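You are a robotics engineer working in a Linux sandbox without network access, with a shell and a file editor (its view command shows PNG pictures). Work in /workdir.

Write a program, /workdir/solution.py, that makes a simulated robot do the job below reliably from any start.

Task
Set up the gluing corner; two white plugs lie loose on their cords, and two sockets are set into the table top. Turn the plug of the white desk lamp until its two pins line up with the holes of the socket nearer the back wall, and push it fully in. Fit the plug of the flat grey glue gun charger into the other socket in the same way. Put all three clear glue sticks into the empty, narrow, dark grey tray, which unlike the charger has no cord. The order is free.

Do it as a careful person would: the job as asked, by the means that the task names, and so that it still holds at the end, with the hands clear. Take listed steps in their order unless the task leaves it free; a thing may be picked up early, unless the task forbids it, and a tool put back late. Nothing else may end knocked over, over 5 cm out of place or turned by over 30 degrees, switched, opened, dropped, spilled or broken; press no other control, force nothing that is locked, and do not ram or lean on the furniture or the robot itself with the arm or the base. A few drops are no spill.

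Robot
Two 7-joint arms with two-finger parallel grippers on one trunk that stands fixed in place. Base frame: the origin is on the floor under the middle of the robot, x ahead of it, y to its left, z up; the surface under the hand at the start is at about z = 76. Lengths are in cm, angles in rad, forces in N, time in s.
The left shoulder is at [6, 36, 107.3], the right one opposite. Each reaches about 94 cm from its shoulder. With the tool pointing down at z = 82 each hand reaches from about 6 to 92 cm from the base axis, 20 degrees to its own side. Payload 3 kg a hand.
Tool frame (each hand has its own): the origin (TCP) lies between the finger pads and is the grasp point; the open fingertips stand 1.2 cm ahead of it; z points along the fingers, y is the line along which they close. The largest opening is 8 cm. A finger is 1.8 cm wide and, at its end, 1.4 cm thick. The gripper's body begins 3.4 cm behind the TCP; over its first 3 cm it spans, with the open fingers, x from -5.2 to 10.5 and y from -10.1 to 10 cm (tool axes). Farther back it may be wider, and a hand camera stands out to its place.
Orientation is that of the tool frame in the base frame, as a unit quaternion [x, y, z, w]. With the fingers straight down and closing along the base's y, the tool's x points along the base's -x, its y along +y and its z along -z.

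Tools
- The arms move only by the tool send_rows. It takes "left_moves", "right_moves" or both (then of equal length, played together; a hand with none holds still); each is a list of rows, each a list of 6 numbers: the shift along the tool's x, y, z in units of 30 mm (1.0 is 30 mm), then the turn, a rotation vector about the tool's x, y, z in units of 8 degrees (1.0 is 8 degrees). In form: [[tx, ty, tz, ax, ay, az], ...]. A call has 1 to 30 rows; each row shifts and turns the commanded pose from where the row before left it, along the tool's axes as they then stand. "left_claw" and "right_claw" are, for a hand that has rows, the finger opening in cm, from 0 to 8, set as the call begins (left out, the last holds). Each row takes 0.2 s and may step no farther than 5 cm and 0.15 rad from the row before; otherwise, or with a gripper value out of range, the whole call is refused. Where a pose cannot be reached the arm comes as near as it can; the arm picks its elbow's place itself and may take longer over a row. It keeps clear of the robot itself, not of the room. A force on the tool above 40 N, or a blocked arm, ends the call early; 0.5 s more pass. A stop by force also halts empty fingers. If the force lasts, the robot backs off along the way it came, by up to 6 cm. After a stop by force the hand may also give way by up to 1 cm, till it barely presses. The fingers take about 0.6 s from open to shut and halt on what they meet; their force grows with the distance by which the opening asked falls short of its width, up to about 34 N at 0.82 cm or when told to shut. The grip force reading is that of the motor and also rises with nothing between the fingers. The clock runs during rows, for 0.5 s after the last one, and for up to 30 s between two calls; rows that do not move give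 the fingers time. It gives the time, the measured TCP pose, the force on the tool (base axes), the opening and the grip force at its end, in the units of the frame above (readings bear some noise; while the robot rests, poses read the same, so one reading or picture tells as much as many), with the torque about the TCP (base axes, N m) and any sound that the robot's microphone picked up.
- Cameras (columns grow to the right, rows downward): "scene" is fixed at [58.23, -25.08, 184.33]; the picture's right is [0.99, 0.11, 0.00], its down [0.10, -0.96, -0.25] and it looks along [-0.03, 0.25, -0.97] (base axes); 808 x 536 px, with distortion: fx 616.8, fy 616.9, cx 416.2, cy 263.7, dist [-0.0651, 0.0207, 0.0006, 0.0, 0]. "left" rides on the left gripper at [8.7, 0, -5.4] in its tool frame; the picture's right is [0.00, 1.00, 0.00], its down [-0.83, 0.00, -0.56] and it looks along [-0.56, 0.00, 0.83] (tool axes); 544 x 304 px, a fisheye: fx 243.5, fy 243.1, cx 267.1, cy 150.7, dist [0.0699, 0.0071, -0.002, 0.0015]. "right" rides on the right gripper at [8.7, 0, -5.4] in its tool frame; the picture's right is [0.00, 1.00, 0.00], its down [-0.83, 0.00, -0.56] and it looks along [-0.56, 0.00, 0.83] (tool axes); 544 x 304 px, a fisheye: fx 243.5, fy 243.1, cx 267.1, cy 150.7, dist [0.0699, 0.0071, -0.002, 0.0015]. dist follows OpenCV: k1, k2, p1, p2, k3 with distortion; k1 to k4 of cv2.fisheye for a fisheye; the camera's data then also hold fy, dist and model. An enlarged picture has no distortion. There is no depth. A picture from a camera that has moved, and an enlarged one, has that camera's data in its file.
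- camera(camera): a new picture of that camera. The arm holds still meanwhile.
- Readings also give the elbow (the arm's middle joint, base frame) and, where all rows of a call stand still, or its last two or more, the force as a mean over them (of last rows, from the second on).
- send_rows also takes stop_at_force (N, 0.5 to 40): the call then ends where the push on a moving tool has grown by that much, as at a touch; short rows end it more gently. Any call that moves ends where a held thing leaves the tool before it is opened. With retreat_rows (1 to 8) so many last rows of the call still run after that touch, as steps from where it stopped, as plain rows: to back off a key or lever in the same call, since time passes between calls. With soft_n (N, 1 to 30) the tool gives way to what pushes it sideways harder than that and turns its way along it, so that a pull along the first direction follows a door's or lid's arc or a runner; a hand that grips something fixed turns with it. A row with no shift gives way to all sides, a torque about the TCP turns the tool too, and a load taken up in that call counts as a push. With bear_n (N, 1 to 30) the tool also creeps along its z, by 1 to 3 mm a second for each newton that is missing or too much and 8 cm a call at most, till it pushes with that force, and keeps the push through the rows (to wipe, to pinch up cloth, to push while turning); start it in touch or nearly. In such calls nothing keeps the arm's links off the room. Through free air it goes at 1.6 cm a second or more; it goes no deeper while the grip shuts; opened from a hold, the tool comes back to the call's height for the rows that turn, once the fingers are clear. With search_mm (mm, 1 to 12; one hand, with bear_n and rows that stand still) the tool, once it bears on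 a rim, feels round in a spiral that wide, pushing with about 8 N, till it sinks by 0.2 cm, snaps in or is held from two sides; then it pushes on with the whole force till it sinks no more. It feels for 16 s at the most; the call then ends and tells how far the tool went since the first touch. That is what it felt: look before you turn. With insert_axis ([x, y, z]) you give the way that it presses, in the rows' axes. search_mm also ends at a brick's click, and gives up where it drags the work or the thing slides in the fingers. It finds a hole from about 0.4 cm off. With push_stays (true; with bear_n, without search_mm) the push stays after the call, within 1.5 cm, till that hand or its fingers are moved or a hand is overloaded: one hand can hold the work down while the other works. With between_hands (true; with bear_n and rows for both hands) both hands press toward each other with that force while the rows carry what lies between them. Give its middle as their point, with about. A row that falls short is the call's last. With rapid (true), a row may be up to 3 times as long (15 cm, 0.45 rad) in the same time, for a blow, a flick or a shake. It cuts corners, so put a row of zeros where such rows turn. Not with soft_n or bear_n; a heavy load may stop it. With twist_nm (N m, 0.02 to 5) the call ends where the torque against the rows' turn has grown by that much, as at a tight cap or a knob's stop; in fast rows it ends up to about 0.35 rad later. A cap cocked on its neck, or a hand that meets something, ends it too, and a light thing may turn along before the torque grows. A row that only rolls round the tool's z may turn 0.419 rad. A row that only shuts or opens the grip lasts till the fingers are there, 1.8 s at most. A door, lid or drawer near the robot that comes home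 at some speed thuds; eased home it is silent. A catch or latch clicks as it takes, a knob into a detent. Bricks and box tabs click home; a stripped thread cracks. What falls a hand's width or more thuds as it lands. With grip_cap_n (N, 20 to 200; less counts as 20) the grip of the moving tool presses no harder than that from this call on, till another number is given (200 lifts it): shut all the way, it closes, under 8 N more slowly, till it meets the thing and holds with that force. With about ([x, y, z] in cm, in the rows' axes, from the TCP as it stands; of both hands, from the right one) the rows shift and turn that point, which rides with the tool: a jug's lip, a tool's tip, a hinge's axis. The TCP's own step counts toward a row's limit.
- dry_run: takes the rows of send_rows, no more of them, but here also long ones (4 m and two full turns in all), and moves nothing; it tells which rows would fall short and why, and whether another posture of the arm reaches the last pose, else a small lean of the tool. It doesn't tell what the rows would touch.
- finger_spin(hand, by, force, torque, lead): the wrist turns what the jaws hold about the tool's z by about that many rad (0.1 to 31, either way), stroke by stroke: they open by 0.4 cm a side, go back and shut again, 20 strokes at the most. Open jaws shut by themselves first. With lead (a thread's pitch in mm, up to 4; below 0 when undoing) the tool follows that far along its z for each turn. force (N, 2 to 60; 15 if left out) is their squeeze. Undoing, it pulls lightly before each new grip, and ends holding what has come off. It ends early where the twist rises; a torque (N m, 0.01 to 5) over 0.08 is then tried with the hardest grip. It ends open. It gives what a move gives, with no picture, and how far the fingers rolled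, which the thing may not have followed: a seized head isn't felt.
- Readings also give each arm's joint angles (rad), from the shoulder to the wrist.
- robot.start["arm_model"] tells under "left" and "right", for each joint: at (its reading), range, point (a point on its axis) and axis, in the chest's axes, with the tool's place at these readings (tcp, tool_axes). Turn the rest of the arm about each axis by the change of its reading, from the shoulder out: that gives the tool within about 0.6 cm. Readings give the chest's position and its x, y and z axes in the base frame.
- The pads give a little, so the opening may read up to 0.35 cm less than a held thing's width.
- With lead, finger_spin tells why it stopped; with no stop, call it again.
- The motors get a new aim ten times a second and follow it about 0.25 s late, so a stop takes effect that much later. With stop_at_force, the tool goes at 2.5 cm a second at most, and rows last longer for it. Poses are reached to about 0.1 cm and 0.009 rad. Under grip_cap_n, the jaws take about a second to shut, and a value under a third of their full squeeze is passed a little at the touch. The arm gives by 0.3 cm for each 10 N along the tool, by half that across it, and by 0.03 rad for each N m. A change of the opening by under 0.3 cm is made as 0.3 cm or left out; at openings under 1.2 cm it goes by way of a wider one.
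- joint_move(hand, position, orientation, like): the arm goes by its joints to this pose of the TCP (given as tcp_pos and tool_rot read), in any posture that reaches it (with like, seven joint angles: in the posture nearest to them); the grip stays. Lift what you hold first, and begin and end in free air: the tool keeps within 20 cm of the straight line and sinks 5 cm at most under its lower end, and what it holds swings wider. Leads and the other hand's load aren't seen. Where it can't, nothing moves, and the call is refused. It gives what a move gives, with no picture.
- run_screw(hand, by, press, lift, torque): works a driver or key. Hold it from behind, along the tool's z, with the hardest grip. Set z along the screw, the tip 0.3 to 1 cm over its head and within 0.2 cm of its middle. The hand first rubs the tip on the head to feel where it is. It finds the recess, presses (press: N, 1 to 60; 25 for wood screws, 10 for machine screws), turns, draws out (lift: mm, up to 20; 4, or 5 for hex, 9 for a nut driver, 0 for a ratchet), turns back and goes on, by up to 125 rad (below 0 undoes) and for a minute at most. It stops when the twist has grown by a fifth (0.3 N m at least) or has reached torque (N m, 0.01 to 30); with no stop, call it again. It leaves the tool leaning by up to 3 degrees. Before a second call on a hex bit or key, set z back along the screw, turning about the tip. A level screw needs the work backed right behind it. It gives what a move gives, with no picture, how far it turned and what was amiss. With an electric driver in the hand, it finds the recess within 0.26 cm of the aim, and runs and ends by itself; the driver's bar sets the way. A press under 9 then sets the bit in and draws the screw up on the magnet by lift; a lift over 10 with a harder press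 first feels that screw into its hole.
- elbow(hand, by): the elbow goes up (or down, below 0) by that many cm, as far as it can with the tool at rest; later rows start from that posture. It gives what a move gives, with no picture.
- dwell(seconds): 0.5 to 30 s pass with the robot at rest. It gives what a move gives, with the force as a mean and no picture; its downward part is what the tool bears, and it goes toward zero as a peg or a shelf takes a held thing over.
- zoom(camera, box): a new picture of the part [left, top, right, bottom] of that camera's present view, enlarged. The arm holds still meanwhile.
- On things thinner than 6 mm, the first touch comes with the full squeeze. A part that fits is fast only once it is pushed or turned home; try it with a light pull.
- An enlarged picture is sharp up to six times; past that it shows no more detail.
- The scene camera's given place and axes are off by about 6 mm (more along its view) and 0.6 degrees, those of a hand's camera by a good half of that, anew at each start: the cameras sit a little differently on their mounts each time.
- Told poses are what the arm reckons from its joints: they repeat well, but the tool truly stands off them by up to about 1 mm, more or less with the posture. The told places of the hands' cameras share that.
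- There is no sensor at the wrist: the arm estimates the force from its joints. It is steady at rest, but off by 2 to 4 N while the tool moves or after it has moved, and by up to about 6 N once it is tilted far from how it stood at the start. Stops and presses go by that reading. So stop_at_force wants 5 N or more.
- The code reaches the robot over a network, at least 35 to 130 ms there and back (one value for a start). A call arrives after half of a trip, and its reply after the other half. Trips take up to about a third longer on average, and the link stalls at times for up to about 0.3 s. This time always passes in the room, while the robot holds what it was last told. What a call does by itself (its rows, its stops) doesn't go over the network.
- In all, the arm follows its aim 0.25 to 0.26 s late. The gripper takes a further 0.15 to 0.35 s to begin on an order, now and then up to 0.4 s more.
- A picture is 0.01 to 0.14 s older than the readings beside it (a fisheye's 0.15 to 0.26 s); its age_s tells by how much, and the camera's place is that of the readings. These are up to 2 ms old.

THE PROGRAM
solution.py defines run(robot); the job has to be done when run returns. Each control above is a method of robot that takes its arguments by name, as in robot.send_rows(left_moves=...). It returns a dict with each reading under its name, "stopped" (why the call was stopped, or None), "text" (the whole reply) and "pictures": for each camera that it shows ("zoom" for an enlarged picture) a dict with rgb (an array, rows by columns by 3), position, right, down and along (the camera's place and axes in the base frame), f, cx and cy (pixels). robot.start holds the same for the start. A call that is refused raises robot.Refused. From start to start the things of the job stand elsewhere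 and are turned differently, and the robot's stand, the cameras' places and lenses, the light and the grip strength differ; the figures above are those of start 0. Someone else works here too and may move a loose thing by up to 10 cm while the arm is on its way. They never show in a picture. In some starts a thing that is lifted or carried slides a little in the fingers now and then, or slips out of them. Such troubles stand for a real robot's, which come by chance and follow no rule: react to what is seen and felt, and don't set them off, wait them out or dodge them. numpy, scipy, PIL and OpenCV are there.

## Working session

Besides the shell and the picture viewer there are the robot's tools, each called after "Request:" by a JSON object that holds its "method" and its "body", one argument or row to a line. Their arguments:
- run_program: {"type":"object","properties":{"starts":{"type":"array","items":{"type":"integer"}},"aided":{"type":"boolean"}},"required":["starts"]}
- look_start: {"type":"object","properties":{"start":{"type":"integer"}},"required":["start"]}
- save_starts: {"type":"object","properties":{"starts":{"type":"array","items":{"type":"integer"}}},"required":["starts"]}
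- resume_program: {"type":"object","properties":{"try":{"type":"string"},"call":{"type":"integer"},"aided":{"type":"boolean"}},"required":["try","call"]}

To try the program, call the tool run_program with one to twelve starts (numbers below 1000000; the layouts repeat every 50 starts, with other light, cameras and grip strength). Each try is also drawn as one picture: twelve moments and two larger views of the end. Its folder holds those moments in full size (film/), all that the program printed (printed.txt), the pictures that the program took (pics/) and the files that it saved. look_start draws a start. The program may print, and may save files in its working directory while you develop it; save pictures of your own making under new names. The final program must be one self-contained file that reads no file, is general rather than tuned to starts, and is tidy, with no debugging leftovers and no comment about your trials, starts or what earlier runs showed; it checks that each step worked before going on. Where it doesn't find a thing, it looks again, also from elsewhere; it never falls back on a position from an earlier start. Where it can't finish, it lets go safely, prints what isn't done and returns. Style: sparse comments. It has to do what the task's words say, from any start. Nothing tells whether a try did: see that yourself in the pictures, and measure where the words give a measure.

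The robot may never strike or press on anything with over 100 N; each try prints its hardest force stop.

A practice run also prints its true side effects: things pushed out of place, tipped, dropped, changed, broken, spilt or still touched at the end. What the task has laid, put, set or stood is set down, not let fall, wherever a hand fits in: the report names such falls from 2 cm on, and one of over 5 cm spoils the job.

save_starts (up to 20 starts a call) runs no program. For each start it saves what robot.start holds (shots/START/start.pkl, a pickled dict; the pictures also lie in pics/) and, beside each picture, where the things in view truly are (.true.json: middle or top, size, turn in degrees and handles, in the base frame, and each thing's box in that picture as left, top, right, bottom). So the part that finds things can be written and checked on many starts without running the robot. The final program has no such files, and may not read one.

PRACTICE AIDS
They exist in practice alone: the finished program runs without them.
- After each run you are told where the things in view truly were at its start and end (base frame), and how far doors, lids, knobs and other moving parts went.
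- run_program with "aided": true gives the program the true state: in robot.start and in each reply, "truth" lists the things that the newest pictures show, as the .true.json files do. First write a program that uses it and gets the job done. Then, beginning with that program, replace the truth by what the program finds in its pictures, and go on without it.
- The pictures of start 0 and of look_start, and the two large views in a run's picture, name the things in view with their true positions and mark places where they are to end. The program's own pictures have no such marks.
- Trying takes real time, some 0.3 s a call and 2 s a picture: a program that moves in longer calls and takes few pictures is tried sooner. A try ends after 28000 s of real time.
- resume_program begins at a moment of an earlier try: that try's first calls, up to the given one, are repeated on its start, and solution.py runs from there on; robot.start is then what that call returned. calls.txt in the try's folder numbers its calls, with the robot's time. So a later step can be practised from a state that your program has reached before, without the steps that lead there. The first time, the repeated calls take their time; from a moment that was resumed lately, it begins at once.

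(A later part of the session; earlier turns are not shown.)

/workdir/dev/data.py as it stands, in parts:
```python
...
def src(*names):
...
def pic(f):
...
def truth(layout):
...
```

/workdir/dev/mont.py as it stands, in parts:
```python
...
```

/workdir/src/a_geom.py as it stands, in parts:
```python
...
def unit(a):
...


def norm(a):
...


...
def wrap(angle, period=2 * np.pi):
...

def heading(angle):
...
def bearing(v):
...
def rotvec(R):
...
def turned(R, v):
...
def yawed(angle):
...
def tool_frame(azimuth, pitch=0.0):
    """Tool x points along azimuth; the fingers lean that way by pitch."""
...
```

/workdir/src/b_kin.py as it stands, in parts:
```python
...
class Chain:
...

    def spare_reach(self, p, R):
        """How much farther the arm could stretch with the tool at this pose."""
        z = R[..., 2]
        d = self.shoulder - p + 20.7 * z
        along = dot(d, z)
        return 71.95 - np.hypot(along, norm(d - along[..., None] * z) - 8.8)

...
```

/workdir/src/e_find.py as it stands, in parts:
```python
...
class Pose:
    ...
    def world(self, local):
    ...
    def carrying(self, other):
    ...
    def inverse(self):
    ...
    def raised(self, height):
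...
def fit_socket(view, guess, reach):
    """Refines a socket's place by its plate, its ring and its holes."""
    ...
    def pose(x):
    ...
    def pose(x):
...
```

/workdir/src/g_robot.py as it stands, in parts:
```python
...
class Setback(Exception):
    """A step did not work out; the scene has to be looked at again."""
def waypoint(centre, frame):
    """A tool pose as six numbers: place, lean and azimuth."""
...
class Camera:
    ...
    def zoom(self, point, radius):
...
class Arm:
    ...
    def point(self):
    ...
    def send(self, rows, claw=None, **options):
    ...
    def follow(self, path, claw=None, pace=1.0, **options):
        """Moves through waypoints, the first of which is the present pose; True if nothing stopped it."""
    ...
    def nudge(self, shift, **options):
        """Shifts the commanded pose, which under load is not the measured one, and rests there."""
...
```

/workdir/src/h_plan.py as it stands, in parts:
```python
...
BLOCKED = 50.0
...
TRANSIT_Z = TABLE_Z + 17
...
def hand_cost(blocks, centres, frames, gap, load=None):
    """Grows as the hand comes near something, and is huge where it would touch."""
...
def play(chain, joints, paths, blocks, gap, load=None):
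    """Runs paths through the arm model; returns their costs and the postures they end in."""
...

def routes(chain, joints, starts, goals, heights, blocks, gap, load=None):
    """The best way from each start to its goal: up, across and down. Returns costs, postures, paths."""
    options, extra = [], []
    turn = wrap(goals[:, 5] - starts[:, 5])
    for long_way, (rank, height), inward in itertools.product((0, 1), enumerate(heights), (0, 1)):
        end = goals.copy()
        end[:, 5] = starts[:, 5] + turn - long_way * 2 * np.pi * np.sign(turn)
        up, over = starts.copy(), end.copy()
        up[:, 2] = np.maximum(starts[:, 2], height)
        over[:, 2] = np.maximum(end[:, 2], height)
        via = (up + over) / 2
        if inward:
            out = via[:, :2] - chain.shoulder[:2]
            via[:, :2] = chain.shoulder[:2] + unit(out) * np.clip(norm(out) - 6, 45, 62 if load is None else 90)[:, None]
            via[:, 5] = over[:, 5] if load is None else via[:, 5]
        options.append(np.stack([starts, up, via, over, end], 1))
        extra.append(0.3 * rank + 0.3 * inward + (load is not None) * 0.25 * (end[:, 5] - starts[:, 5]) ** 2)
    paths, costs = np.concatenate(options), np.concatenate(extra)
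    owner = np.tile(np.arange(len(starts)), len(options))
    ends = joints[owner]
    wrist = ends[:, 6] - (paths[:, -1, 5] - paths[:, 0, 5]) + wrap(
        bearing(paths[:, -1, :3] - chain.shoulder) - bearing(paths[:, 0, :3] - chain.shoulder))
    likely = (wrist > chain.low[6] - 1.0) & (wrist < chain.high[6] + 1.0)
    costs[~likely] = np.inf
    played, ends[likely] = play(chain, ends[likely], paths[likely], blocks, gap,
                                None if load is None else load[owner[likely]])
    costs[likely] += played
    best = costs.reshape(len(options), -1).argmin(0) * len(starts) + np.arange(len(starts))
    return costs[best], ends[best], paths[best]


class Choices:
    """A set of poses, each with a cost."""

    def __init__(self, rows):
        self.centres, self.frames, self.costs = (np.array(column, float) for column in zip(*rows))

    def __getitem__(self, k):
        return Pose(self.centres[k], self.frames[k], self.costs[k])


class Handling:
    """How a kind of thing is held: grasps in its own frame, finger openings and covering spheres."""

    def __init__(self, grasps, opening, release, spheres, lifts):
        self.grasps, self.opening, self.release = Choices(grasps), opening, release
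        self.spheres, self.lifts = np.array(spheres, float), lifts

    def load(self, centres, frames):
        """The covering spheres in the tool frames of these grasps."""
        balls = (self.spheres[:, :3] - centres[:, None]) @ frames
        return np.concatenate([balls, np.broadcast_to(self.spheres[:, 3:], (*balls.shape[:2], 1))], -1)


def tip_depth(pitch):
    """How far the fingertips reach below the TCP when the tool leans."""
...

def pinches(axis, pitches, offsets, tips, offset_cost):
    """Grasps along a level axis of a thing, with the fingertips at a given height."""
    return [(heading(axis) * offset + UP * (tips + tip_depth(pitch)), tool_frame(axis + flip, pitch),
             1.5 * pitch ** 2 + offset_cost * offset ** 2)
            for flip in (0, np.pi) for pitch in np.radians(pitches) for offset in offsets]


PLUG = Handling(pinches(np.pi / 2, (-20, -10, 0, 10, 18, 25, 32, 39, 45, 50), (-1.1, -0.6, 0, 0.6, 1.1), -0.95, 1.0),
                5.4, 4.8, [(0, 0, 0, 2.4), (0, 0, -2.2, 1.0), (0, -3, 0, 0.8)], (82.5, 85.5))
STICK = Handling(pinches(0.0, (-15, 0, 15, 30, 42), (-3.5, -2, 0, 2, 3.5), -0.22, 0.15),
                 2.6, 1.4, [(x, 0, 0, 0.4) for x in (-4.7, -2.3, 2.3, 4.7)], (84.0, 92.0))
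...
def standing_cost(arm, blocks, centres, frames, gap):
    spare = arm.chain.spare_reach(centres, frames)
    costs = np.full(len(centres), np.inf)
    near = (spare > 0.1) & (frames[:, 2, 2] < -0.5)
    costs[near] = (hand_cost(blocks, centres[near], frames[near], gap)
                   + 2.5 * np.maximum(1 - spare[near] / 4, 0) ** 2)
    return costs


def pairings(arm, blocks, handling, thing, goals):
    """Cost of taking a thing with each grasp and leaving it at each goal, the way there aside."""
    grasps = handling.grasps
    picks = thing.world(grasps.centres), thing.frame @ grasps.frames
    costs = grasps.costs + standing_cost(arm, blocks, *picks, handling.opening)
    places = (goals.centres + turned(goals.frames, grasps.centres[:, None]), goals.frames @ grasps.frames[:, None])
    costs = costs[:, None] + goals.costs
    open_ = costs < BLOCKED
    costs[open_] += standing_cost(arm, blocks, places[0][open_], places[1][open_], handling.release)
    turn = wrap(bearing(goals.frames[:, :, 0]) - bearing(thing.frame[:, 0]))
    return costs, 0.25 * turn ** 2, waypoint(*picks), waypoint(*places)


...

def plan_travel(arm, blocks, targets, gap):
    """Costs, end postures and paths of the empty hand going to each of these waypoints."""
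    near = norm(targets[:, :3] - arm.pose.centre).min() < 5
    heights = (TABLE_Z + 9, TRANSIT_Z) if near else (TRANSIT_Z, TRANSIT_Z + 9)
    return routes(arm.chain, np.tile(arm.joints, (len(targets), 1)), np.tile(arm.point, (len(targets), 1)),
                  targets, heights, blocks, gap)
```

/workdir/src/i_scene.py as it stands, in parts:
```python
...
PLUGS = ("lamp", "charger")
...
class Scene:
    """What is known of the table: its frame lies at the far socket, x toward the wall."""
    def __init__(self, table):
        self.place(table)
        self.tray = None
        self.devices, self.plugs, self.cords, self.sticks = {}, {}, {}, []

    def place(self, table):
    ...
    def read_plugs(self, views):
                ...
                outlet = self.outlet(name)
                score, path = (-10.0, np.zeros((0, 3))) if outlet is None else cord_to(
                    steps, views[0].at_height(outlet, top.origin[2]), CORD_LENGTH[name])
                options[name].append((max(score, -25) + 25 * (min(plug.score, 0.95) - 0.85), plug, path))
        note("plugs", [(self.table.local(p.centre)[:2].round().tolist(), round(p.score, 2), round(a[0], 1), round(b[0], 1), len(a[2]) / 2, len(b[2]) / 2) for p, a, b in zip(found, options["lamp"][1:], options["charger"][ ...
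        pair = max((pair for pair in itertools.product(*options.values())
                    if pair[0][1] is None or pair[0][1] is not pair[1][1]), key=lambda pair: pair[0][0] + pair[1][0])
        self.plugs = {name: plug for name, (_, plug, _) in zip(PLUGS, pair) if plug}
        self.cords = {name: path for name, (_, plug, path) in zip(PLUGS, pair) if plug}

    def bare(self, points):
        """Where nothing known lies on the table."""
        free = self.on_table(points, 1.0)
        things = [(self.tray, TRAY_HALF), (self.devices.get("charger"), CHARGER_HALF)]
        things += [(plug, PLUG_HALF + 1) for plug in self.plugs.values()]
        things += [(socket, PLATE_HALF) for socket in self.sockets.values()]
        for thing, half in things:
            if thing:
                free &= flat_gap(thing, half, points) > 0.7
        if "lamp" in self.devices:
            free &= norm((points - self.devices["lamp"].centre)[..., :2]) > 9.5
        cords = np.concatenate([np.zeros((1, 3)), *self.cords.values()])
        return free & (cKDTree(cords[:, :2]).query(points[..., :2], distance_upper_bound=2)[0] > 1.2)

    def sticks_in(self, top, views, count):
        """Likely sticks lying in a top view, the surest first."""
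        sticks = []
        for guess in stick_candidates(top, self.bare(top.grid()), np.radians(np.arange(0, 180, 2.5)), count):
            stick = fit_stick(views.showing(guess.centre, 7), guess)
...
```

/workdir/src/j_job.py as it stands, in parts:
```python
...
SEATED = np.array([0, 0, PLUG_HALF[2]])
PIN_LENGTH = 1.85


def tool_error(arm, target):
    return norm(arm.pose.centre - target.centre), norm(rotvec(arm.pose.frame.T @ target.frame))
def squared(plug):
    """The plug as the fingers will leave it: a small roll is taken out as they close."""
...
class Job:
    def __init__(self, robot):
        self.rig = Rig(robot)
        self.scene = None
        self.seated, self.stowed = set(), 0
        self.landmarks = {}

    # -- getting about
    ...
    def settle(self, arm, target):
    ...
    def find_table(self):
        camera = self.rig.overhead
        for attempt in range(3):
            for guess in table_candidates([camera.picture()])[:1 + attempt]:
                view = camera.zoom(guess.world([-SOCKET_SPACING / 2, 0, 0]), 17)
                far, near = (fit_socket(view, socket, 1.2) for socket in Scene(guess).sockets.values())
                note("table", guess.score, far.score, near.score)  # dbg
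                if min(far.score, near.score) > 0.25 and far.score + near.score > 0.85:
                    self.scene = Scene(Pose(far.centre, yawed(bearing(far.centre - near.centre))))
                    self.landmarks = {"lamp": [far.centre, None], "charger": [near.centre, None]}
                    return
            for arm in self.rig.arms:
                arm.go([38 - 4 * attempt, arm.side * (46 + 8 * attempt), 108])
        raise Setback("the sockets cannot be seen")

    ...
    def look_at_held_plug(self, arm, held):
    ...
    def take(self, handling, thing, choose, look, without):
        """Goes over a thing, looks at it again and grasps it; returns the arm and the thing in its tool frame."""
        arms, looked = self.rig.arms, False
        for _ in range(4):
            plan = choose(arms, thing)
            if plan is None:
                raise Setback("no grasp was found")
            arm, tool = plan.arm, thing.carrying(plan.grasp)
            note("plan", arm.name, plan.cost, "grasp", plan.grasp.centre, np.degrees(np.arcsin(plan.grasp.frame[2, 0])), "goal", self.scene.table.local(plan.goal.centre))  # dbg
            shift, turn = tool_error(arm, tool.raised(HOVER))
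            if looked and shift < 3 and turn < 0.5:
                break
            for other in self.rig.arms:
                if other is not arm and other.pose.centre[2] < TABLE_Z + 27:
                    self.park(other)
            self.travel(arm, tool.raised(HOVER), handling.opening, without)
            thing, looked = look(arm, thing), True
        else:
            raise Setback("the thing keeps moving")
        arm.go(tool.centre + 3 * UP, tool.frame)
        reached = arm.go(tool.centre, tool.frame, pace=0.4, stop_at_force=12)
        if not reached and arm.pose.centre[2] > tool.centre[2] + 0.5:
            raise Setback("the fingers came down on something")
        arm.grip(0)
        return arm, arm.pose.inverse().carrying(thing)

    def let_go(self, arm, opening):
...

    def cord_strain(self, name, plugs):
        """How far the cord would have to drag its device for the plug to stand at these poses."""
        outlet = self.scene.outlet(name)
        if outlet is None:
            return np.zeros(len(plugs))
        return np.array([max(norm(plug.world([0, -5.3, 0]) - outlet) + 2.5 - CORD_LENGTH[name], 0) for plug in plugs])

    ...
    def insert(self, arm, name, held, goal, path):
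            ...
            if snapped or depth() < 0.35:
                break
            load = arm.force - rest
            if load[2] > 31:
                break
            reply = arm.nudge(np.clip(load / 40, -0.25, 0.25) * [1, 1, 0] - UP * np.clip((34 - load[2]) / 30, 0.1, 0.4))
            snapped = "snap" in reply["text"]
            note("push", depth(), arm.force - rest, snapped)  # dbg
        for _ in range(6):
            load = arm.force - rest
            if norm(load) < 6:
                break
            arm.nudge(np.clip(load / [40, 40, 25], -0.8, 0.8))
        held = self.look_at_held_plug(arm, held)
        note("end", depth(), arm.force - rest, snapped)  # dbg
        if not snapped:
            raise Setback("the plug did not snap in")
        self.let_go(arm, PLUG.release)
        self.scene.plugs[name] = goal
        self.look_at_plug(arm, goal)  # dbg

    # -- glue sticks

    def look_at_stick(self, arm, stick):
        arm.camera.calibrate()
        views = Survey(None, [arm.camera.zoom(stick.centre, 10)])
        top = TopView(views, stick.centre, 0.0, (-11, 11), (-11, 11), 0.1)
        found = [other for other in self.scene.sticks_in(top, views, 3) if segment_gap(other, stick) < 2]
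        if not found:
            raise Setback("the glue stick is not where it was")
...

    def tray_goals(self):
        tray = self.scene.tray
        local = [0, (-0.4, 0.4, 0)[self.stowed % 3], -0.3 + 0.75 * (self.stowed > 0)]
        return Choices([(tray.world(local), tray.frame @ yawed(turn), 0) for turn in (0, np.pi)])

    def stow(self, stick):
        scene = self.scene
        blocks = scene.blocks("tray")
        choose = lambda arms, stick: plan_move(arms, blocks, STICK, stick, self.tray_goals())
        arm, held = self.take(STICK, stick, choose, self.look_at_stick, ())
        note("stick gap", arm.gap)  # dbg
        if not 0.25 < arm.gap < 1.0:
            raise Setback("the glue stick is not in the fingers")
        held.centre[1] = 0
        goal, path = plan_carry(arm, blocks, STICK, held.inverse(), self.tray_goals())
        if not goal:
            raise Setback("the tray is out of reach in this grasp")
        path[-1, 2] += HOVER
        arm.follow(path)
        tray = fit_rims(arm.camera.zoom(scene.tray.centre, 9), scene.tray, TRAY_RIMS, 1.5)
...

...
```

```bash
cd /workdir && python3 - <<'EOF'
import re
p='src/h_plan.py'; s=open(p).read()

s=s.replace('''def routes(chain, joints, starts, goals, heights, blocks, gap, load=None):
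    """The best way from each start to its goal: up, across and down. Returns costs, postures, paths."""
    options, extra = [], []
    turn = wrap(goals[:, 5] - starts[:, 5])
    for long_way, (rank, height), inward in itertools.product((0, 1), enumerate(heights), (0, 1)):
        end = goals.copy()
        end[:, 5] = starts[:, 5] + turn - long_way * 2 * np.pi * np.sign(turn)
''','''def both_ways(turn):
    turn = wrap(turn)
    return turn, turn - 2 * np.pi * np.where(turn < 0, -1, 1)


def wrist_change(chain, starts, ends):
    """Roughly how far the last joint turns between two waypoints."""
    swing = bearing(ends[..., :3] - chain.shoulder) - bearing(starts[..., :3] - chain.shoulder)
    return wrap(swing) - (ends[..., 5] - starts[..., 5])


def routes(chain, joints, starts, goals, heights, blocks, gap, load=None):
    """The best way from each start to its goal: up, across and down. Returns costs, postures, paths.

    An empty hand may turn either way round; a loaded one turns as its goal says."""
    options, extra = [], []
    turns = goals[:, 5] - starts[:, 5]
    turns = both_ways(turns) if load is None else [turns]
    for turn, (rank, height), inward in itertools.product(turns, enumerate(heights), (0, 1)):
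        end = goals.copy()
        end[:, 5] = starts[:, 5] + turn
''')
s=s.replace('''        extra.append(0.3 * rank + 0.3 * inward + (load is not None) * 0.25 * (end[:, 5] - starts[:, 5]) ** 2)
''','''        extra.append(np.full(len(starts), 0.3 * rank + 0.3 * inward))
''')
s=s.replace('''    wrist = ends[:, 6] - (paths[:, -1, 5] - paths[:, 0, 5]) + wrap(
        bearing(paths[:, -1, :3] - chain.shoulder) - bearing(paths[:, 0, :3] - chain.shoulder))
    likely = (wrist > chain.low[6] - 1.0) & (wrist < chain.high[6] + 1.0)
    costs[~likely] = np.inf
    played, ends[likely] = play(chain, ends[likely], paths[likely], blocks, gap,
                                None if load is None else load[owner[likely]])
    costs[likely] += played
''','''    likely = chain.overturn(ends[:, 6] + wrist_change(chain, paths[:, 0], paths[:, -1])) < 1.0
    costs[~likely] = np.inf
    if likely.any():
        played, ends[likely] = play(chain, ends[likely], paths[likely], blocks, gap,
                                    None if load is None else load[owner[likely]])
        costs[likely] += played
''')
a=s.index('class Choices:'); b=s.index('class Handling:')
s=s[:a]+'''class Goal(Pose):
    """A place for a thing, with the turn that leads there and, if it matters, the way the tool's x must face."""

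    def __init__(self, pose, cost, turn, facing=(0, 0, 0)):
        super().__init__(pose.centre, pose.frame)
        self.cost, self.turn, self.facing = cost, turn, np.array(facing, float)


def goals_at(thing, pose, cost=0.0):
    turns = both_ways(bearing(pose.frame[:, 0]) - bearing(thing.frame[:, 0]))
    return [Goal(pose, cost + 0.1 * turn ** 2, turn) for turn in turns]


def gathered(things, *names):
    return [np.array([getattr(thing, name) for thing in things], float) for name in names]


'''+s[b:]
s=s.replace('''        self.grasps, self.opening, self.release = Choices(grasps), opening, release
''','''        self.grasps, self.opening, self.release = grasps, opening, release
''')
a=s.index('def pinches('); b=s.index('STICK = Handling')
s=s[:a]+'''def pinches(axis, pitches, offsets, tips, offset_cost):
    """Grasps along a level axis of a thing, with the fingertips at a given height; their score is a cost."""
    return [Pose(heading(axis) * offset + UP * (tips + tip_depth(pitch)), tool_frame(axis + flip, pitch),
                 1.5 * pitch ** 2 + offset_cost * offset ** 2)
            for flip in (0, np.pi) for pitch in np.radians(pitches) for offset in offsets]


PLUG = Handling(pinches(np.pi / 2, (-30, -20, -10, 0, 10, 18, 25, 32, 39, 45, 50), (-1.1, -0.6, 0, 0.6, 1.1), -0.7, 1.0),
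                5.4, 4.8, [(0, 0, 0, 2.3), (0, 0, -2.2, 0.9), (0, -2.8, 0.15, 0.5)], (82.5, 85.5))
'''+s[b:]
a=s.index('def pairings('); b=s.index('def plan_travel(')
s=s[:a]+'''def placings(arm, blocks, handling, grasps, starts, goals):
    """For each grasp, held at its start, and each goal: the cost of being there and the tool's waypoint."""
    centres, frames, costs, turns, facings = gathered(goals, "centre", "frame", "cost", "turn", "facing")
    grasp_centres, grasp_frames = gathered(grasps, "centre", "frame")
    centres, frames = centres + turned(frames, grasp_centres[:, None]), frames @ grasp_frames[:, None]
    places = waypoint(centres, frames)
    places[..., 5] = starts[:, 5:] + turns + wrap(places[..., 5] - starts[:, 5:] - turns)
    wrist = arm.joints[6] + wrist_change(arm.chain, arm.point, starts)
    middle = (arm.chain.low[6] + arm.chain.high[6]) / 2
    wrist = (middle + wrap(wrist - middle))[:, None] + wrist_change(arm.chain, starts[:, None], places)
    open_ = (dot(frames[..., 0], facings) >= 0) & (arm.chain.overturn(wrist) < 0.7) & (costs < BLOCKED)
    costs = np.where(open_, costs, np.inf)
    costs[open_] += standing_cost(arm, blocks, centres[open_], frames[open_], handling.release)
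    return costs, places


Plan = collections.namedtuple("Plan", "cost arm grasp goal")


def plan_move(arms, blocks, handling, thing, goals):
    """The best arm, grasp and goal for moving a thing, or None."""
    best = Plan(BLOCKED, None, None, None)
    centres, frames, own_costs = gathered(handling.grasps, "centre", "frame", "score")
    picks = waypoint(thing.world(centres), thing.frame @ frames)
    for arm in arms:
        costs, places = placings(arm, blocks, handling, handling.grasps, picks, goals)
        costs += (own_costs + standing_cost(arm, blocks, picks[:, :3], thing.frame @ frames, handling.opening))[:, None]
        order = np.argsort(costs, axis=None)
        for first in range(0, min(240, len(order)), 40):
            g, k = np.unravel_index(order[first:first + 40], costs.shape)
            hopeful = costs[g, k] + 0.5 < best.cost
            if not hopeful.any():
                break
            g, k = g[hopeful], k[hopeful]
            used, which = np.unique(g, return_inverse=True)
            coming, joints, _ = plan_travel(arm, blocks, picks[used], handling.opening)
            total = costs[g, k] + coming[which]
            open_ = total < best.cost
            if not open_.any():
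                continue
            g, k = g[open_], k[open_]
            total = total[open_] + routes(arm.chain, joints[which[open_]], picks[g], places[g, k], handling.lifts,
                                          blocks, handling.release, handling.load(centres[g], frames[g]))[0]
            i = total.argmin()
            if total[i] < best.cost:
                best = Plan(total[i], arm, handling.grasps[g[i]], goals[k[i]])
    return best if best.arm else None


def plan_carry(arm, blocks, handling, grasp, goals):
    """The best goal for a thing that is held, and the path of the tool there."""
    (costs,), (ends,) = placings(arm, blocks, handling, [grasp], arm.point[None], goals)
    k = np.argsort(costs)[:32]
    k = k[costs[k] < BLOCKED]
    if not len(k):
        return None, None
    load = np.repeat(handling.load(grasp.centre[None], grasp.frame[None]), len(k), 0)
    ways, _, paths = routes(arm.chain, np.tile(arm.joints, (len(k), 1)), np.tile(arm.point, (len(k), 1)),
                            ends[k], handling.lifts, blocks, handling.release, load)
    best = (costs[k] + ways).argmin()
    note("carry cost", costs[k[best]], ways[best], "turn", np.degrees(paths[best, -1, 5] - paths[best, 0, 5]))  # dbg
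    return (goals[k[best]], paths[best]) if costs[k[best]] + ways[best] < BLOCKED else (None, None)


'''+s[b:]
s=s.replace("near = norm(targets[:, :3] - arm.pose.centre).min() < 5\n    heights = (TABLE_Z + 9, TRANSIT_Z) if near else (TRANSIT_Z, TRANSIT_Z + 9)","near = norm((targets[:, :3] - arm.pose.centre)[:, :2]).min() < 6\n    heights = (TABLE_Z + 9, TRANSIT_Z) if near else (TRANSIT_Z, TRANSIT_Z + 9)")
s=s.replace('''    near = (spare > 0.1) & (frames[:, 2, 2] < -0.5)
    costs[near] = (hand_cost(blocks, centres[near], frames[near], gap)
                   + 2.5 * np.maximum(1 - spare[near] / 4, 0) ** 2)
''','''    near = (spare > 0.1) & (frames[:, 2, 2] < -0.5)
    if near.any():
        costs[near] = (hand_cost(blocks, centres[near], frames[near], gap)
                       + 2.5 * np.maximum(1 - spare[near] / 4, 0) ** 2)
''')
open(p,'w').write(s)

p='src/b_kin.py'; s=open(p).read()
s=s.replace('''    def spare_reach(''','''    def overturn(self, wrist):
        """How far these angles of the last joint lie beyond its range."""
        return np.maximum(self.low[6] - wrist, wrist - self.high[6])

    def spare_reach(''')
open(p,'w').write(s)

p='src/i_scene.py'; s=open(p).read()
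s=s.replace('''        self.devices, self.plugs, self.cords, self.sticks = {}, {}, {}, []
''','''        self.devices, self.plugs, self.cords, self.windings, self.sticks = {}, {}, {}, {}, []
''')
s=s.replace('''        self.cords = {name: path for name, (_, plug, path) in zip(PLUGS, pair) if plug}
''','''        self.cords = {name: path for name, (_, plug, path) in zip(PLUGS, pair) if plug}
        for name, plug in self.plugs.items():
            way = np.concatenate([[-plug.frame[:, 1]], self.cords[name] - plug.centre])
            self.windings[name] = wrap(np.diff(bearing(way))).sum()
        note("windings", {k: round(np.degrees(w)) for k, w in self.windings.items()})  # dbg

    def winding(self, name, plug, goal=None):
        """How far the cord runs round its plug, from the sleeve on, now or after the move to a goal."""
        outlet = self.outlet(name)
        if outlet is None:
            return 0.0
        known, chord = self.windings[name], bearing(outlet - plug.centre)
        winding = known + wrap(chord - bearing(plug.frame[:, 0]) + np.pi / 2 - known)
        return winding + (0 if goal is None else wrap(bearing(outlet - goal.centre) - chord) - goal.turn)

    def drag(self, name, plug):
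        """How far the cord would have to drag its device for the plug to stand at this pose."""
        outlet = self.outlet(name)
        return 0.0 if outlet is None else max(norm(plug.world([0, -5.3, 0]) - outlet) + 2.5 - CORD_LENGTH[name], 0)
''')
open(p,'w').write(s)

p='src/j_job.py'; s=open(p).read()
a=s.index('    def cord_strain('); b=s.index('    # -- glue sticks')
s=s[:a]+'''    def leaned(self, arm, blocks, point, facing):
        """The tool pose at a point, facing that way, whose lean suits the arm best; its score is a cost."""
        pitches = np.radians(np.arange(-24, 52, 3.0))
        frames = tool_frame(np.full(len(pitches), bearing(facing)), pitches)
        costs = 1.5 * pitches ** 2 + standing_cost(arm, blocks, np.tile(point, (len(pitches), 1)), frames, PLUG.release)
        return Pose(point, frames[costs.argmin()], costs.min())

    def plug_goals(self, arm, blocks, name, plug):
        """The plug's seats in its socket, and the places at the plate's edge where it can be pivoted."""
        scene, goals = self.scene, []
        socket = scene.sockets[name]
        outward, across, _ = socket.frame.T
        for quarter in (np.pi / 2, -np.pi / 2):
            seated = Pose(socket.world(SEATED), socket.frame @ yawed(quarter))
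            for seat in goals_at(plug, seated, 0.4 * scene.drag(name, seated)):
                seat.cost += 2.5 * max(abs(scene.winding(name, plug, seat)) - 1.9, 0) ** 2
                goals.append(seat)
                for facing in (outward, -outward):
                    cost = seat.cost + 2.5 + self.leaned(arm, blocks, seated.world([0, 0, 0.6]), facing).score
                    for pitch in (0.25, 0.52):
                        frame = rot(-across * pitch) @ seated.frame
                        goals.append(Goal(Pose(socket.world(AT_EDGE) - frame @ PIN_ENDS, frame), cost, seat.turn, facing))
        return goals

    def connect(self, name):
        """Takes a plug to its socket and pushes it home."""
        scene, own, arm = self.scene, (name + " plug",), self.rig.arms[0]
        blocks = scene.blocks(*own)
        choose = lambda arms, plug: plan_move([arm], blocks, PLUG, plug, self.plug_goals(arm, blocks, name, plug))
        _, held = self.take(PLUG, squared(scene.plugs[name]), choose, self.look_at_plug, own)
        arm.go(arm.pose.centre + 2.5 * UP, pace=0.5)
        for attempt in range(5):
            held = self.look_at_held_plug(arm, held)
            plug = arm.pose.carrying(held)
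            goal, path = plan_carry(arm, blocks, PLUG, held.inverse(), self.plug_goals(arm, blocks, name, plug))
            if not goal:
                raise Setback("the plug cannot be carried to its socket in this grasp")
            scene.windings[name] = scene.winding(name, plug, goal)
            note("winding", np.degrees(scene.windings[name]), "pivot" if goal.facing.any() else "seat", "drag", scene.drag(name, goal))  # dbg
            if goal.facing.any():
                held = self.pivot(arm, blocks, name, held, goal, path)
                continue
            goal, held = self.align(arm, name, held, goal, path)
            snapped, held = self.push(arm, held, goal)
            if snapped:
                self.let_go(arm, PLUG.release)
                scene.plugs[name] = goal
                self.seated.add(name)
                return
            arm.go(arm.pose.centre + 3 * UP, pace=0.3)
            note("no snap")  # dbg
        raise Setback("the plug does not snap in")

    def pivot(self, arm, blocks, name, held, goal, path):
        """Turns the plug in the fingers: the plate's edge holds its pins back while the hand moves over them."""
        socket, grasp = self.scene.sockets[name], held.inverse()
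        path[-1, 2] += 2
        if not arm.follow(path, pace=0.6):
            raise Setback("the cord holds the plug back")
        held = self.look_at_held_plug(arm, held)
        grasp = held.inverse()
        start, upright = goal.carrying(grasp), yawed(bearing(goal.frame[:, 0]))
        end = self.leaned(arm, blocks, socket.world(SEATED) + upright @ grasp.centre, goal.facing)
        arm.go(start.centre, start.frame, pace=0.3)
        arm.nudge(np.zeros(3)); rest = arm.force  # dbg
        shares = np.linspace(0, 1, 7)[:, None]
        plugs = rot(shares * rotvec(upright @ goal.frame.T)) @ goal.frame
        pins = goal.world(PIN_ENDS) + np.minimum(3 * shares, 1) * 0.7 * socket.frame[:, 0]
        path = waypoint(pins + plugs @ (grasp.centre - PIN_ENDS),
                        rot(shares * rotvec(end.frame @ start.frame.T)) @ start.frame)
        path = np.concatenate([[arm.point], path])
        path[:, 5] = np.unwrap(path[:, 5])
        arm.follow(path, pace=0.3)
        arm.nudge(np.zeros(3)); note("pivoted", arm.force - rest, arm.pose.centre - path[-1, :3], "lean", np.degrees(start.frame[2, 0]), np.degrees(end.frame[2, 0]))  # dbg
        held = arm.pose.inverse().carrying(Pose(arm.pose.centre - upright @ grasp.centre, upright))
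        arm.go(arm.pose.centre - 1.0 * socket.frame[:, 0], pace=0.3)
        arm.go(arm.pose.centre + 3 * UP, pace=0.5)
        return held

    def align(self, arm, name, held, goal, path):
        """Brings the pins just over the holes, as the hand camera sees both."""
        socket = self.scene.sockets[name]
        lens = goal.carrying(held.inverse()).world(arm.camera.place) - goal.centre
        ahead, lift = unit(lens * [1, 1, 0]), 5.0
        shadow = max(dot(lens, ahead) + (2 - dot(lens, ahead)) * (lens[2] + lift + 1.2) / (lens[2] + z) for z in (-1.2, 1.2))
        path[-1, :3] += lift * UP - ahead * np.clip(shadow + 2.7, 0, 5)
        path[-2, :2] = path[-1, :2]
        path[-2, 2] = max(path[-2:, 2])
        if not arm.follow(path, pace=0.6):
            raise Setback("the cord holds the plug back")
        found = fit_socket(arm.camera.zoom(socket.centre, 5.5), socket, 0.8)
        note("socket seen", found.centre - socket.centre, np.degrees(rotvec(found.frame @ socket.frame.T))[2], found.score)  # dbg
        check("socket", found.centre)  # dbg
        if found.score > 0.3:
            goal = Pose(found.world(SEATED), goal.frame)
        for height in (1.5, 0.5):
            held = self.look_at_held_plug(arm, held)
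            target = goal.carrying(held.inverse()).raised(PIN_LENGTH + height)
            arm.go(target.centre, target.frame, pace=0.4)
        self.settle(arm, target)
        return goal, held

    def push(self, arm, held, goal):
        """Feels the pins into the holes and pushes, giving way sideways, till the plug snaps in."""
        arm.nudge(np.zeros(3))
        rest = arm.force
        depth = lambda: goal.centre[2] + PIN_LENGTH - arm.pose.world(held.centre)[2]
        arm.go(arm.pose.centre - 1.3 * UP, pace=0.1, stop_at_force=10)
        note("touch", depth(), arm.force - rest)  # dbg
        snapped = False
        if depth() < 0.35:
            reply = arm.send(np.zeros((2, 6)), bear_n=12, search_mm=4, insert_axis=(-UP @ arm.pose.frame).tolist())
            snapped = "snap" in reply["text"]
            note("search", depth(), arm.force - rest)  # dbg
        for _ in range(14):
            load = arm.force - rest
            if snapped or depth() < 0.35 or load[2] > 33:
                break
            reply = arm.nudge(np.clip(load / 40, -0.25, 0.25) * [1, 1, 0] - UP * np.clip((36 - load[2]) / 30, 0.1, 0.4))
            snapped = "snap" in reply["text"]
            note("push", depth(), arm.force - rest, snapped)  # dbg
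        for _ in range(6):
            load = arm.force - rest
            if norm(load) < 6:
                break
            arm.nudge(np.clip(load / [40, 40, 25], -0.8, 0.8))
        held = self.look_at_held_plug(arm, held)
        note("end", depth(), arm.force - rest, snapped)  # dbg
        return snapped, held

'''+s[b:]
s=s.replace('''PIN_LENGTH = 1.85
''','''PIN_LENGTH = 1.85
PIN_ENDS = np.array([0, 0, -2.875])
AT_EDGE = np.array([-4.75, 0, -0.45])
''')
s=s.replace('''    def tray_goals(self):
        tray = self.scene.tray
        local = [0, (-0.4, 0.4, 0)[self.stowed % 3], -0.3 + 0.75 * (self.stowed > 0)]
        return Choices([(tray.world(local), tray.frame @ yawed(turn), 0) for turn in (0, np.pi)])
''','''    def tray_goals(self, stick):
        tray = self.scene.tray
        local = [0, (-0.4, 0.4, 0)[self.stowed % 3], -0.3 + 0.75 * (self.stowed > 0)]
        return [goal for turn in (0, np.pi) for goal in goals_at(stick, Pose(tray.world(local), tray.frame @ yawed(turn)))]
''')
s=s.replace("plan_move(arms, blocks, STICK, stick, self.tray_goals())","plan_move(arms, blocks, STICK, stick, self.tray_goals(stick))")
s=s.replace("held.inverse(), self.tray_goals())","held.inverse(), self.tray_goals(arm.pose.carrying(held)))")
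s=s.replace('''"goal", self.scene.table.local(plan.goal.centre))''','''"goal", self.scene.table.local(plan.goal.centre), "turn", np.degrees(plan.goal.turn))''')
s=s.replace("for _ in range(4):\n            try:","for _ in range(6):\n            try:")
s=s.replace('''        self.landmarks = {}
''','').replace('''                    self.landmarks = {"lamp": [far.centre, None], "charger": [near.centre, None]}
''','')
open(p,'w').write(s)
EOF
cat > dev/t_plan.py <<'EOF'
import sys; sys.path.insert(0,'/workdir/dev')
from data import *
import time
exec(src())
def note(*a): pass
def check(*a): pass
def note_call(*a): pass
class FR:
    def __init__(s,d): s.start=d
def one(i):
    T=truth(i); J=Job(FR(T['start'])); table=Pose(T['o']+[0,0,.9],yawed(T['ang'])); S=J.scene=Scene(table)
    S.plugs={n:Pose(np.r_[T[k]['centre'][:2],79.05],yawed(np.radians(T[k]['yaw']))) for n,k in (('lamp','lamp'),('charger','chg'))}
    S.devices['lamp']=Pose(table.world([-3,25,-.9]),table.frame@yawed(np.pi))
    if T['charger']: S.devices['charger']=Pose(T['charger']['centre'],yawed(np.radians(T['charger']['yaw'])))
    out=[]; t=time.time(); arm=J.rig.arms[0]
    for n in PLUGS:
        S.windings[n]=0; B=S.blocks(n+' plug'); P=S.plugs[n]
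        pl=plan_move([arm],B,PLUG,P,J.plug_goals(arm,B,n,P))
        out.append('NONE' if not pl else '%.1f pitch %d off %.1f turn %d W %d>%d drag %.0f %s'%(pl.cost,np.degrees(np.arcsin(pl.grasp.frame[2,0])),pl.grasp.centre[1],np.degrees(pl.goal.turn),np.degrees(S.winding(n,P)),np.degrees(S.winding(n,P,pl.goal)),S.drag(n,pl.goal),'PIVOT' if pl.goal.facing.any() else ''))
    return '%d %s %.0fs'%(i,' | '.join(out),time.time()-t)
from multiprocessing import Pool
with Pool(4) as p:
    for r in p.imap(one,list(map(int,sys.argv[1:])) or range(50)): print(r)
EOF
nproc; OMP_NUM_THREADS=1 python3 dev/t_plan.py
```

```text
2
0 6.4 pitch -10 off 0.0 turn 70 W -120>-98 drag 0 PIVOT | 0.9 pitch 10 off 0.0 turn 106 W 24>-42 drag 0  3s
1 NONE | 2.7 pitch 18 off 0.0 turn 238 W 89>-36 drag 0  2s
2 NONE | 1.5 pitch 10 off 0.0 turn -11 W 0>0 drag 0  1s
3 0.9 pitch -10 off -0.6 turn -8 W -10>101 drag 0  | NONE 1s
4 6.8 pitch 39 off 1.1 turn 55 W 126>101 drag 0  | 0.7 pitch -10 off 0.0 turn 20 W 23>-43 drag 0  1s
5 5.0 pitch 45 off -1.1 turn 13 W -95>-78 drag 0  | 0.6 pitch 0 off 0.0 turn -76 W 0>0 drag 0  1s
6 1.8 pitch -29 off 0.0 turn -91 W -20>101 drag 0  | 0.5 pitch 0 off 0.0 turn 25 W 0>0 drag 0  2s
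7 2.5 pitch -29 off 0.0 turn -109 W -35>101 drag 0  | NONE 1s
8 NONE | 1.2 pitch 32 off 0.0 turn -82 W 0>0 drag 0  1s
9 NONE | 2.4 pitch 0 off 0.0 turn 17 W 159>1 drag 5  1s
10 NONE | 5.3 pitch 10 off 0.0 turn 101 W -16>-44 drag 11  2s
11 NONE | 1.3 pitch -29 off 0.0 turn -14 W -81>19 drag 0  1s
12 5.7 pitch 45 off -1.1 turn -36 W -143>-78 drag 0  | 5.4 pitch 18 off 0.0 turn 109 W 161>172 drag 3  2s
13 2.0 pitch 39 off 0.0 turn -29 W -15>101 drag 0  | 2.3 pitch 10 off 0.0 turn 225 W 90>-42 drag 0  2s
14 5.8 pitch 0 off 0.0 turn 115 W 115>81 drag 0 PIVOT | 0.9 pitch 0 off 0.0 turn 111 W 8>-43 drag 0  2s
15 1.7 pitch 32 off 0.0 turn 69 W 73>101 drag 0  | 0.4 pitch 0 off 0.0 turn -5 W -16>-42 drag 0  3s
16 1.4 pitch 32 off 0.0 turn -8 W -176>-78 drag 0  | 3.2 pitch 0 off 0.0 turn 94 W 143>132 drag 5  1s
17 1.5 pitch 32 off 0.0 turn -11 W -8>101 drag 0  | 0.4 pitch 0 off 0.0 turn -18 W -136>-26 drag 0  2s
18 1.2 pitch -19 off 0.0 turn 5 W 8>101 drag 0  | 0.9 pitch -19 off 0.0 turn 74 W 70>-74 drag 0  2s
19 0.6 pitch -10 off 0.0 turn -60 W -179>-78 drag 0  | 0.9 pitch 0 off 0.0 turn -49 W -42>-36 drag 1  2s
20 NONE | 0.6 pitch 0 off 0.0 turn 61 W 0>0 drag 0  1s
21 4.7 pitch -10 off 0.0 turn 80 W -100>-98 drag 0 PIVOT | 0.7 pitch 10 off 0.0 turn 82 W 41>-57 drag 0  2s
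22 1.4 pitch -29 off 0.0 turn -58 W -2>101 drag 0  | 1.9 pitch 10 off 0.0 turn 202 W 55>-43 drag 0  2s
23 1.4 pitch -19 off 0.0 turn -107 W -59>101 drag 0  | 2.0 pitch 10 off 0.0 turn 209 W 37>-42 drag 0  3s
24 4.1 pitch -10 off 0.0 turn 131 W 119>81 drag 0 PIVOT | 2.1 pitch 10 off 0.0 turn 218 W 156>-42 drag 0  2s
25 13.0 pitch 25 off 1.1 turn 34 W -69>-96 drag 0 PIVOT | 0.4 pitch 0 off 0.0 turn 11 W 45>-42 drag 0  1s
26 1.8 pitch 32 off 0.0 turn -4 W -116>-78 drag 0  | 0.6 pitch 0 off 0.0 turn 77 W 0>0 drag 0  2s
27 2.3 pitch 39 off 0.6 turn -22 W 7>101 drag 0  | 2.6 pitch 32 off 0.6 turn 35 W -72>-76 drag 3  2s
28 NONE | 4.5 pitch 0 off 0.0 turn 16 W 104>-9 drag 10  1s
29 NONE | 0.4 pitch -10 off 0.0 turn -11 W -31>-43 drag 0  1s
30 5.9 pitch 45 off -0.6 turn 291 W 151>-78 drag 0  | 1.1 pitch 18 off 0.0 turn 116 W 14>-42 drag 0  3s
31 NONE | 1.1 pitch 10 off 0.0 turn 125 W -13>-43 drag 0  1s
32 NONE | 1.4 pitch 32 off 0.0 turn 32 W 179>71 drag 0  1s
33 5.0 pitch 45 off 0.0 turn 292 W 83>-78 drag 0  | 0.5 pitch 0 off 0.0 turn -46 W -166>-14 drag 0  2s
34 4.2 pitch -29 off 0.6 turn -113 W -81>101 drag 0  | 1.6 pitch -10 off 0.6 turn 122 W 6>-43 drag 0  2s
35 NONE | 8.2 pitch 10 off 0.0 turn 145 W 149>183 drag 7  1s
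36 1.1 pitch -29 off 0.0 turn 5 W -117>-78 drag 0  | 0.6 pitch 10 off 0.0 turn 27 W 39>-42 drag 0  2s
37 0.8 pitch -19 off 0.0 turn -22 W -127>-78 drag 0  | NONE 1s
38 NONE | 0.8 pitch -19 off 0.0 turn -45 W 0>0 drag 0  1s
39 1.6 pitch 39 off 0.0 turn 30 W -78>-78 drag 0  | 0.7 pitch -19 off 0.0 turn -9 W 0>0 drag 0  1s
40 4.1 pitch 45 off -0.6 turn 39 W -99>-78 drag 0  | 2.0 pitch 0 off 0.0 turn 53 W -56>-38 drag 3  1s
41 0.4 pitch -10 off 0.0 turn -3 W -111>-78 drag 0  | 1.3 pitch 10 off 0.0 turn 87 W -67>0 drag 1  1s
42 3.2 pitch 45 off 0.6 turn 9 W -6>101 drag 0  | 0.6 pitch 0 off 0.0 turn -50 W -67>-38 drag 0  2s
43 7.8 pitch 45 off -1.1 turn 264 W 99>-78 drag 0  | 3.2 pitch 0 off 0.0 turn 68 W 166>68 drag 0  1s
44 NONE | 4.8 pitch 0 off 0.0 turn 78 W 6>-42 drag 10  1s
45 NONE | 0.5 pitch 0 off 0.0 turn 19 W 162>99 drag 0  1s
46 24.6 pitch 45 off 1.1 turn 284 W -27>-258 drag 0  | 0.5 pitch 0 off 0.0 turn 32 W -62>-32 drag 0  1s
47 3.9 pitch 32 off 0.0 turn 279 W 158>-78 drag 0  | 1.0 pitch 0 off 0.0 turn -125 W -135>-43 drag 0  2s
48 NONE | 0.6 pitch 0 off 0.0 turn 42 W 0>0 drag 0  1s
49 NONE | 0.8 pitch 0 off 0.0 turn 98 W 70>-43 drag 0  1s
```

```bash
cd /workdir && cat > dev/t_why.py <<'EOF'
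import sys; sys.path.insert(0,'/workdir/dev')
from data import *
exec(src())
def note(*a): pass
check=note_call=note
class FR:
    def __init__(s,d): s.start=d
for i in map(int,sys.argv[1:]):
    T=truth(i); J=Job(FR(T['start'])); table=Pose(T['o']+[0,0,.9],yawed(T['ang'])); S=J.scene=Scene(table)
    S.plugs={n:Pose(np.r_[T[k]['centre'][:2],79.05],yawed(np.radians(T[k]['yaw']))) for n,k in (('lamp','lamp'),('charger','chg'))}
    S.devices['lamp']=Pose(table.world([-3,25,-.9]),table.frame@yawed(np.pi))
    if T['charger']: S.devices['charger']=Pose(T['charger']['centre'],yawed(np.radians(T['charger']['yaw'])))
    arm=J.rig.arms[0]; n='lamp'; S.windings[n]=0; B=S.blocks(n+' plug'); P=S.plugs[n]
    c,f,oc=gathered(PLUG.grasps,'centre','frame','score')
    sc=standing_cost(arm,B,P.world(c),P.frame@f,PLUG.opening).reshape(2,-1,5).min(2)
    G=J.plug_goals(arm,B,n,P)
    picks=waypoint(P.world(c),P.frame@f)
    costs,places=placings(arm,B,PLUG,PLUG.grasps,picks,G)
    pc=costs.reshape(2,-1,5,len(G)).min((2,3))
    com=plan_travel(arm,B,picks,5.4)[0].reshape(2,-1,5).min(2)
    fm=lambda a:' '.join('  -' if not x<50 else '%3.0f'%x for x in a)
    print(i,'plug',table.local(P.centre)[:2].round(),'dist %.0f'%norm((P.centre-arm.chain.shoulder)[:2]),'sock dist %.0f'%norm((table.centre-arm.chain.shoulder)[:2]),'y-axis vs outward %d'%np.degrees(wrap(bearing(P.frame[:,1])-bearing(P.centre-arm.chain.shoulder))))
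    for k in (0,1): print('   pick',fm(sc[k]),'| come',fm(com[k]),'| place',fm(pc[k]))
EOF
OMP_NUM_THREADS=1 python3 dev/t_why.py 1 2 8 9 10 11 20 28 29 31 35 38 44 45 46 48 49
```

```text
1 plug [-7. 10.] dist 90 sock dist 88 y-axis vs outward -96
   pick   -   -   -   -   -   -   -   -   -   -   - | come   -   -   -   -   -   -   -   -   -   -   - | place   -   -   7   6   6   6   6   6   6   2   2
   pick   -   -   -   -   -   -   -   -   -   -   - | come   -   -   -   -   -   -   -   -   -   -   - | place   -   -  26  25  25  25  25  25  25  21  20
2 plug [0. 8.] dist 88 sock dist 86 y-axis vs outward -80
   pick   -   -   -   -   -   -   -   -   -   -   - | come   -   -   -   -   -   -   -   -   -   -   - | place   4   3   3   3   3   2   1   0   0   1   1
   pick   -   -   -   -   -   -   -   -   -   -   - | come   -   -   -   -   -   -   -   -   -   -   - | place  23   2  22  22  22  21  19  19  19  20  20
8 plug [3. 8.] dist 89 sock dist 83 y-axis vs outward -43
   pick   -   -   -   -   -   -   -   -   -   -   - | come   -   -   -   -   -   -   -   -   -   -   2 | place   1   1   2   3   3   1   0   0   0   0   0
   pick   -   -   -   -   -   -   -   -   -   -   - | come   -   -   -   -   -   -   -   -   -   -   - | place   0   0   1   3   3   3   3   3   4  18  18
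9 plug [2. 9.] dist 90 sock dist 83 y-axis vs outward -144
   pick   -   -   -   -   -   -   -   -   -   -   - | come   -   -   -   -   -   -   -   -   -   -   - | place   0   0   2   3   3   1   0   0   0   0   0
   pick   -   -   -   -   -   -   -   -   -   -   - | come   -   -   -   -   -   -   -   -   -   -   - | place   3   3   3   3   3   1   0   0   0   0   0
10 plug [-19.  24.] dist 79 sock dist 91 y-axis vs outward 96
   pick   1   1   1   1   1   2   2   -   -   -   - | come   2   -   -   -   -   -   -   -   -   -   - | place   -   -   -   -   -   -   -   -   -   4   4
   pick   -   2   1   1   1   1   1   1   1   2   2 | come   -   -   -   -   1   0   0   0   1   1   1 | place   -   -   -   -   -   -   -   -   -   2   2
11 plug [ 0. 13.] dist 92 sock dist 82 y-axis vs outward -163
   pick   -   -   -   -   -   -   -   -   -   -   - | come   -   -   -   -   -   -   -   -   -   -   - | place   4   0   2   3   3   1   0   0   0   0   1
   pick   -   -   -   -   -   -   -   -   -   -   - | come   -   -   -   -   -   -   -   -   -   -   - | place   4   3   3   3   3   1   0   0   0   0   1
20 plug [-8.  3.] dist 82 sock dist 90 y-axis vs outward -75
   pick   -   -   -   -   -   -   -   -   -   -   - | come   -   -   -   -   -   -   1   1   -   -   - | place   -   7   6   6   6   6   6   2   1   1   1
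   pick   -   -   -   -   -   -   -   -   -   -   - | come   1   -   -   -   -   -   -   -   -   -   - | place   -  26  24  24  24  24  24  21  20  20  20
28 plug [-17.  24.] dist 88 sock dist 85 y-axis vs outward 55
   pick   -   -   -   -   -   -   -   -   -   -   - | come   -   -   -   -   -   -   -   -   -   -   - | place   0   1   4   4   4   4   2   2   2   2   2
   pick   -   -   -   -   -   -   -   -   -   -   - | come   -   -   -   -   -   -   -   -   -   -   - | place   4   3   3   3   3   2   1   0   0   0   0
29 plug [-7. 12.] dist 86 sock dist 91 y-axis vs outward 59
   pick   -   -   -   -   -   -   -   -   -   -   - | come   -   -   -   -   -   -   -   -   -   2   1 | place   -   -   -   -   -   -   -   -   -   -   5
   pick   -   -   -   -   -   -   -   -   -   -   - | come   -   -   -   -   -   -   -   -   -   -   - | place   -   -   -   -   -   -   -   -   -   -   3
31 plug [-17.  29.] dist 82 sock dist 89 y-axis vs outward 116
   pick   -   -   -   -   -   -   -   -   -   -   - | come   -   -   -   -   -   -   -   -   -   -   - | place   2   6   6   6   6   6   6   3   2   2   2
   pick   -   -   -   -   -   -   -   -   -   -   - | come   -   -   -   -   -   -   -   -   -   -   - | place  25   5   5   5   5   5   5   1   1   1   0
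35 plug [ 0. 11.] dist 84 sock dist 77 y-axis vs outward 38
   pick   -   -   -   -   -   -   -   -   -   -   - | come   -   -   -   -   -   -   -   -   -   -   - | place   2   2   2   2   3   1   0   0   0   0   0
   pick   -   -   -   -   -   -   -   -   -   -   - | come   -   -   -   -   -   -   -   -   -   -   - | place   0   0   0   0   3   3   3   3   3   3   3
38 plug [-22.  22.] dist 86 sock dist 84 y-axis vs outward 107
   pick   -   -   -   -   -   -   -   -   -   -   - | come   -   -   -   -   -   -   -   -   -   -   - | place   0   1   4   4   4   3   1   1   1   1   1
   pick   -   -   -   -   -   -   -   -   -   -   - | come   -   -   -   -   -   -   -   -   -   -   - | place   4   3   3   3   3   1   0   0   0   0   0
44 plug [-1. 12.] dist 89 sock dist 83 y-axis vs outward -116
   pick   -   -   -   -   -   -   -   -   -   -   - | come   -   -   -   -   -   -   -   -   -   -   - | place   0   0   2   3   3   1   0   0   0   0   0
   pick   -   -   -   -   -   -   -   -   -   -   - | come   -   -   -   -   -   -   -   -   -   -   - | place   0   0   2   3   3   3   3   3   5  19  19
45 plug [ 3. 13.] dist 87 sock dist 78 y-axis vs outward 35
   pick   -   -   -   -   -   -   -   -   -   -   - | come   -   -   -   -   -   -   -   -   -   -   - | place   3   3   2   2   3   1   0   0   1   2   5
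   pick   -   -   -   -   -   -   -   -   -   -   - | come   -   -   -   -   -   -   -   -   -   -   - | place  21   3   0   0   3   3   3   3   3   3   3
46 plug [-12.   7.] dist 80 sock dist 91 y-axis vs outward -116
   pick   0   0   0   1   -   -   -   -   -   -   - | come   0   0   0   0   -   -   -   -   -   -   - | place   -   -   -   -   -   -   -   -   3   2   2
   pick   -   -   -   1   0   0   0   0   0   0   0 | come   -   -   -   2   1   0   0   0   0   0   0 | place   -   -   -   -   -   -   -   -  22  21  21
48 plug [-13.  -7.] dist 72 sock dist 86 y-axis vs outward 170
   pick   -   -   -   -   -   -   -   -   -   -   - | come   -   -   -   -   -   -   -   -   -   -   - | place   5   4   4   4   4   3   1   1   1   1   2
   pick   -   -   -   -   -   -   -   -   -   -   - | come   -   -   -   -   -   -   -   -   -   -   - | place   4   3   3   3   3   2   0   0   0   0   1
49 plug [-17.  22.] dist 81 sock dist 91 y-axis vs outward -22
   pick   -   -   -   2   0   0   0   0   0   0   0 | come   -   -   -   -   1   0   0   0   1   1   1 | place   -   -   -   -   -   -   -   -   -   -   -
   pick   0   0   0   2   -   -   -   -   -   -   - | come   1   0   2   -   -   -   -   -   -   -   - | place   -   -   -   -   -   -   -   -   -   -   -
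```

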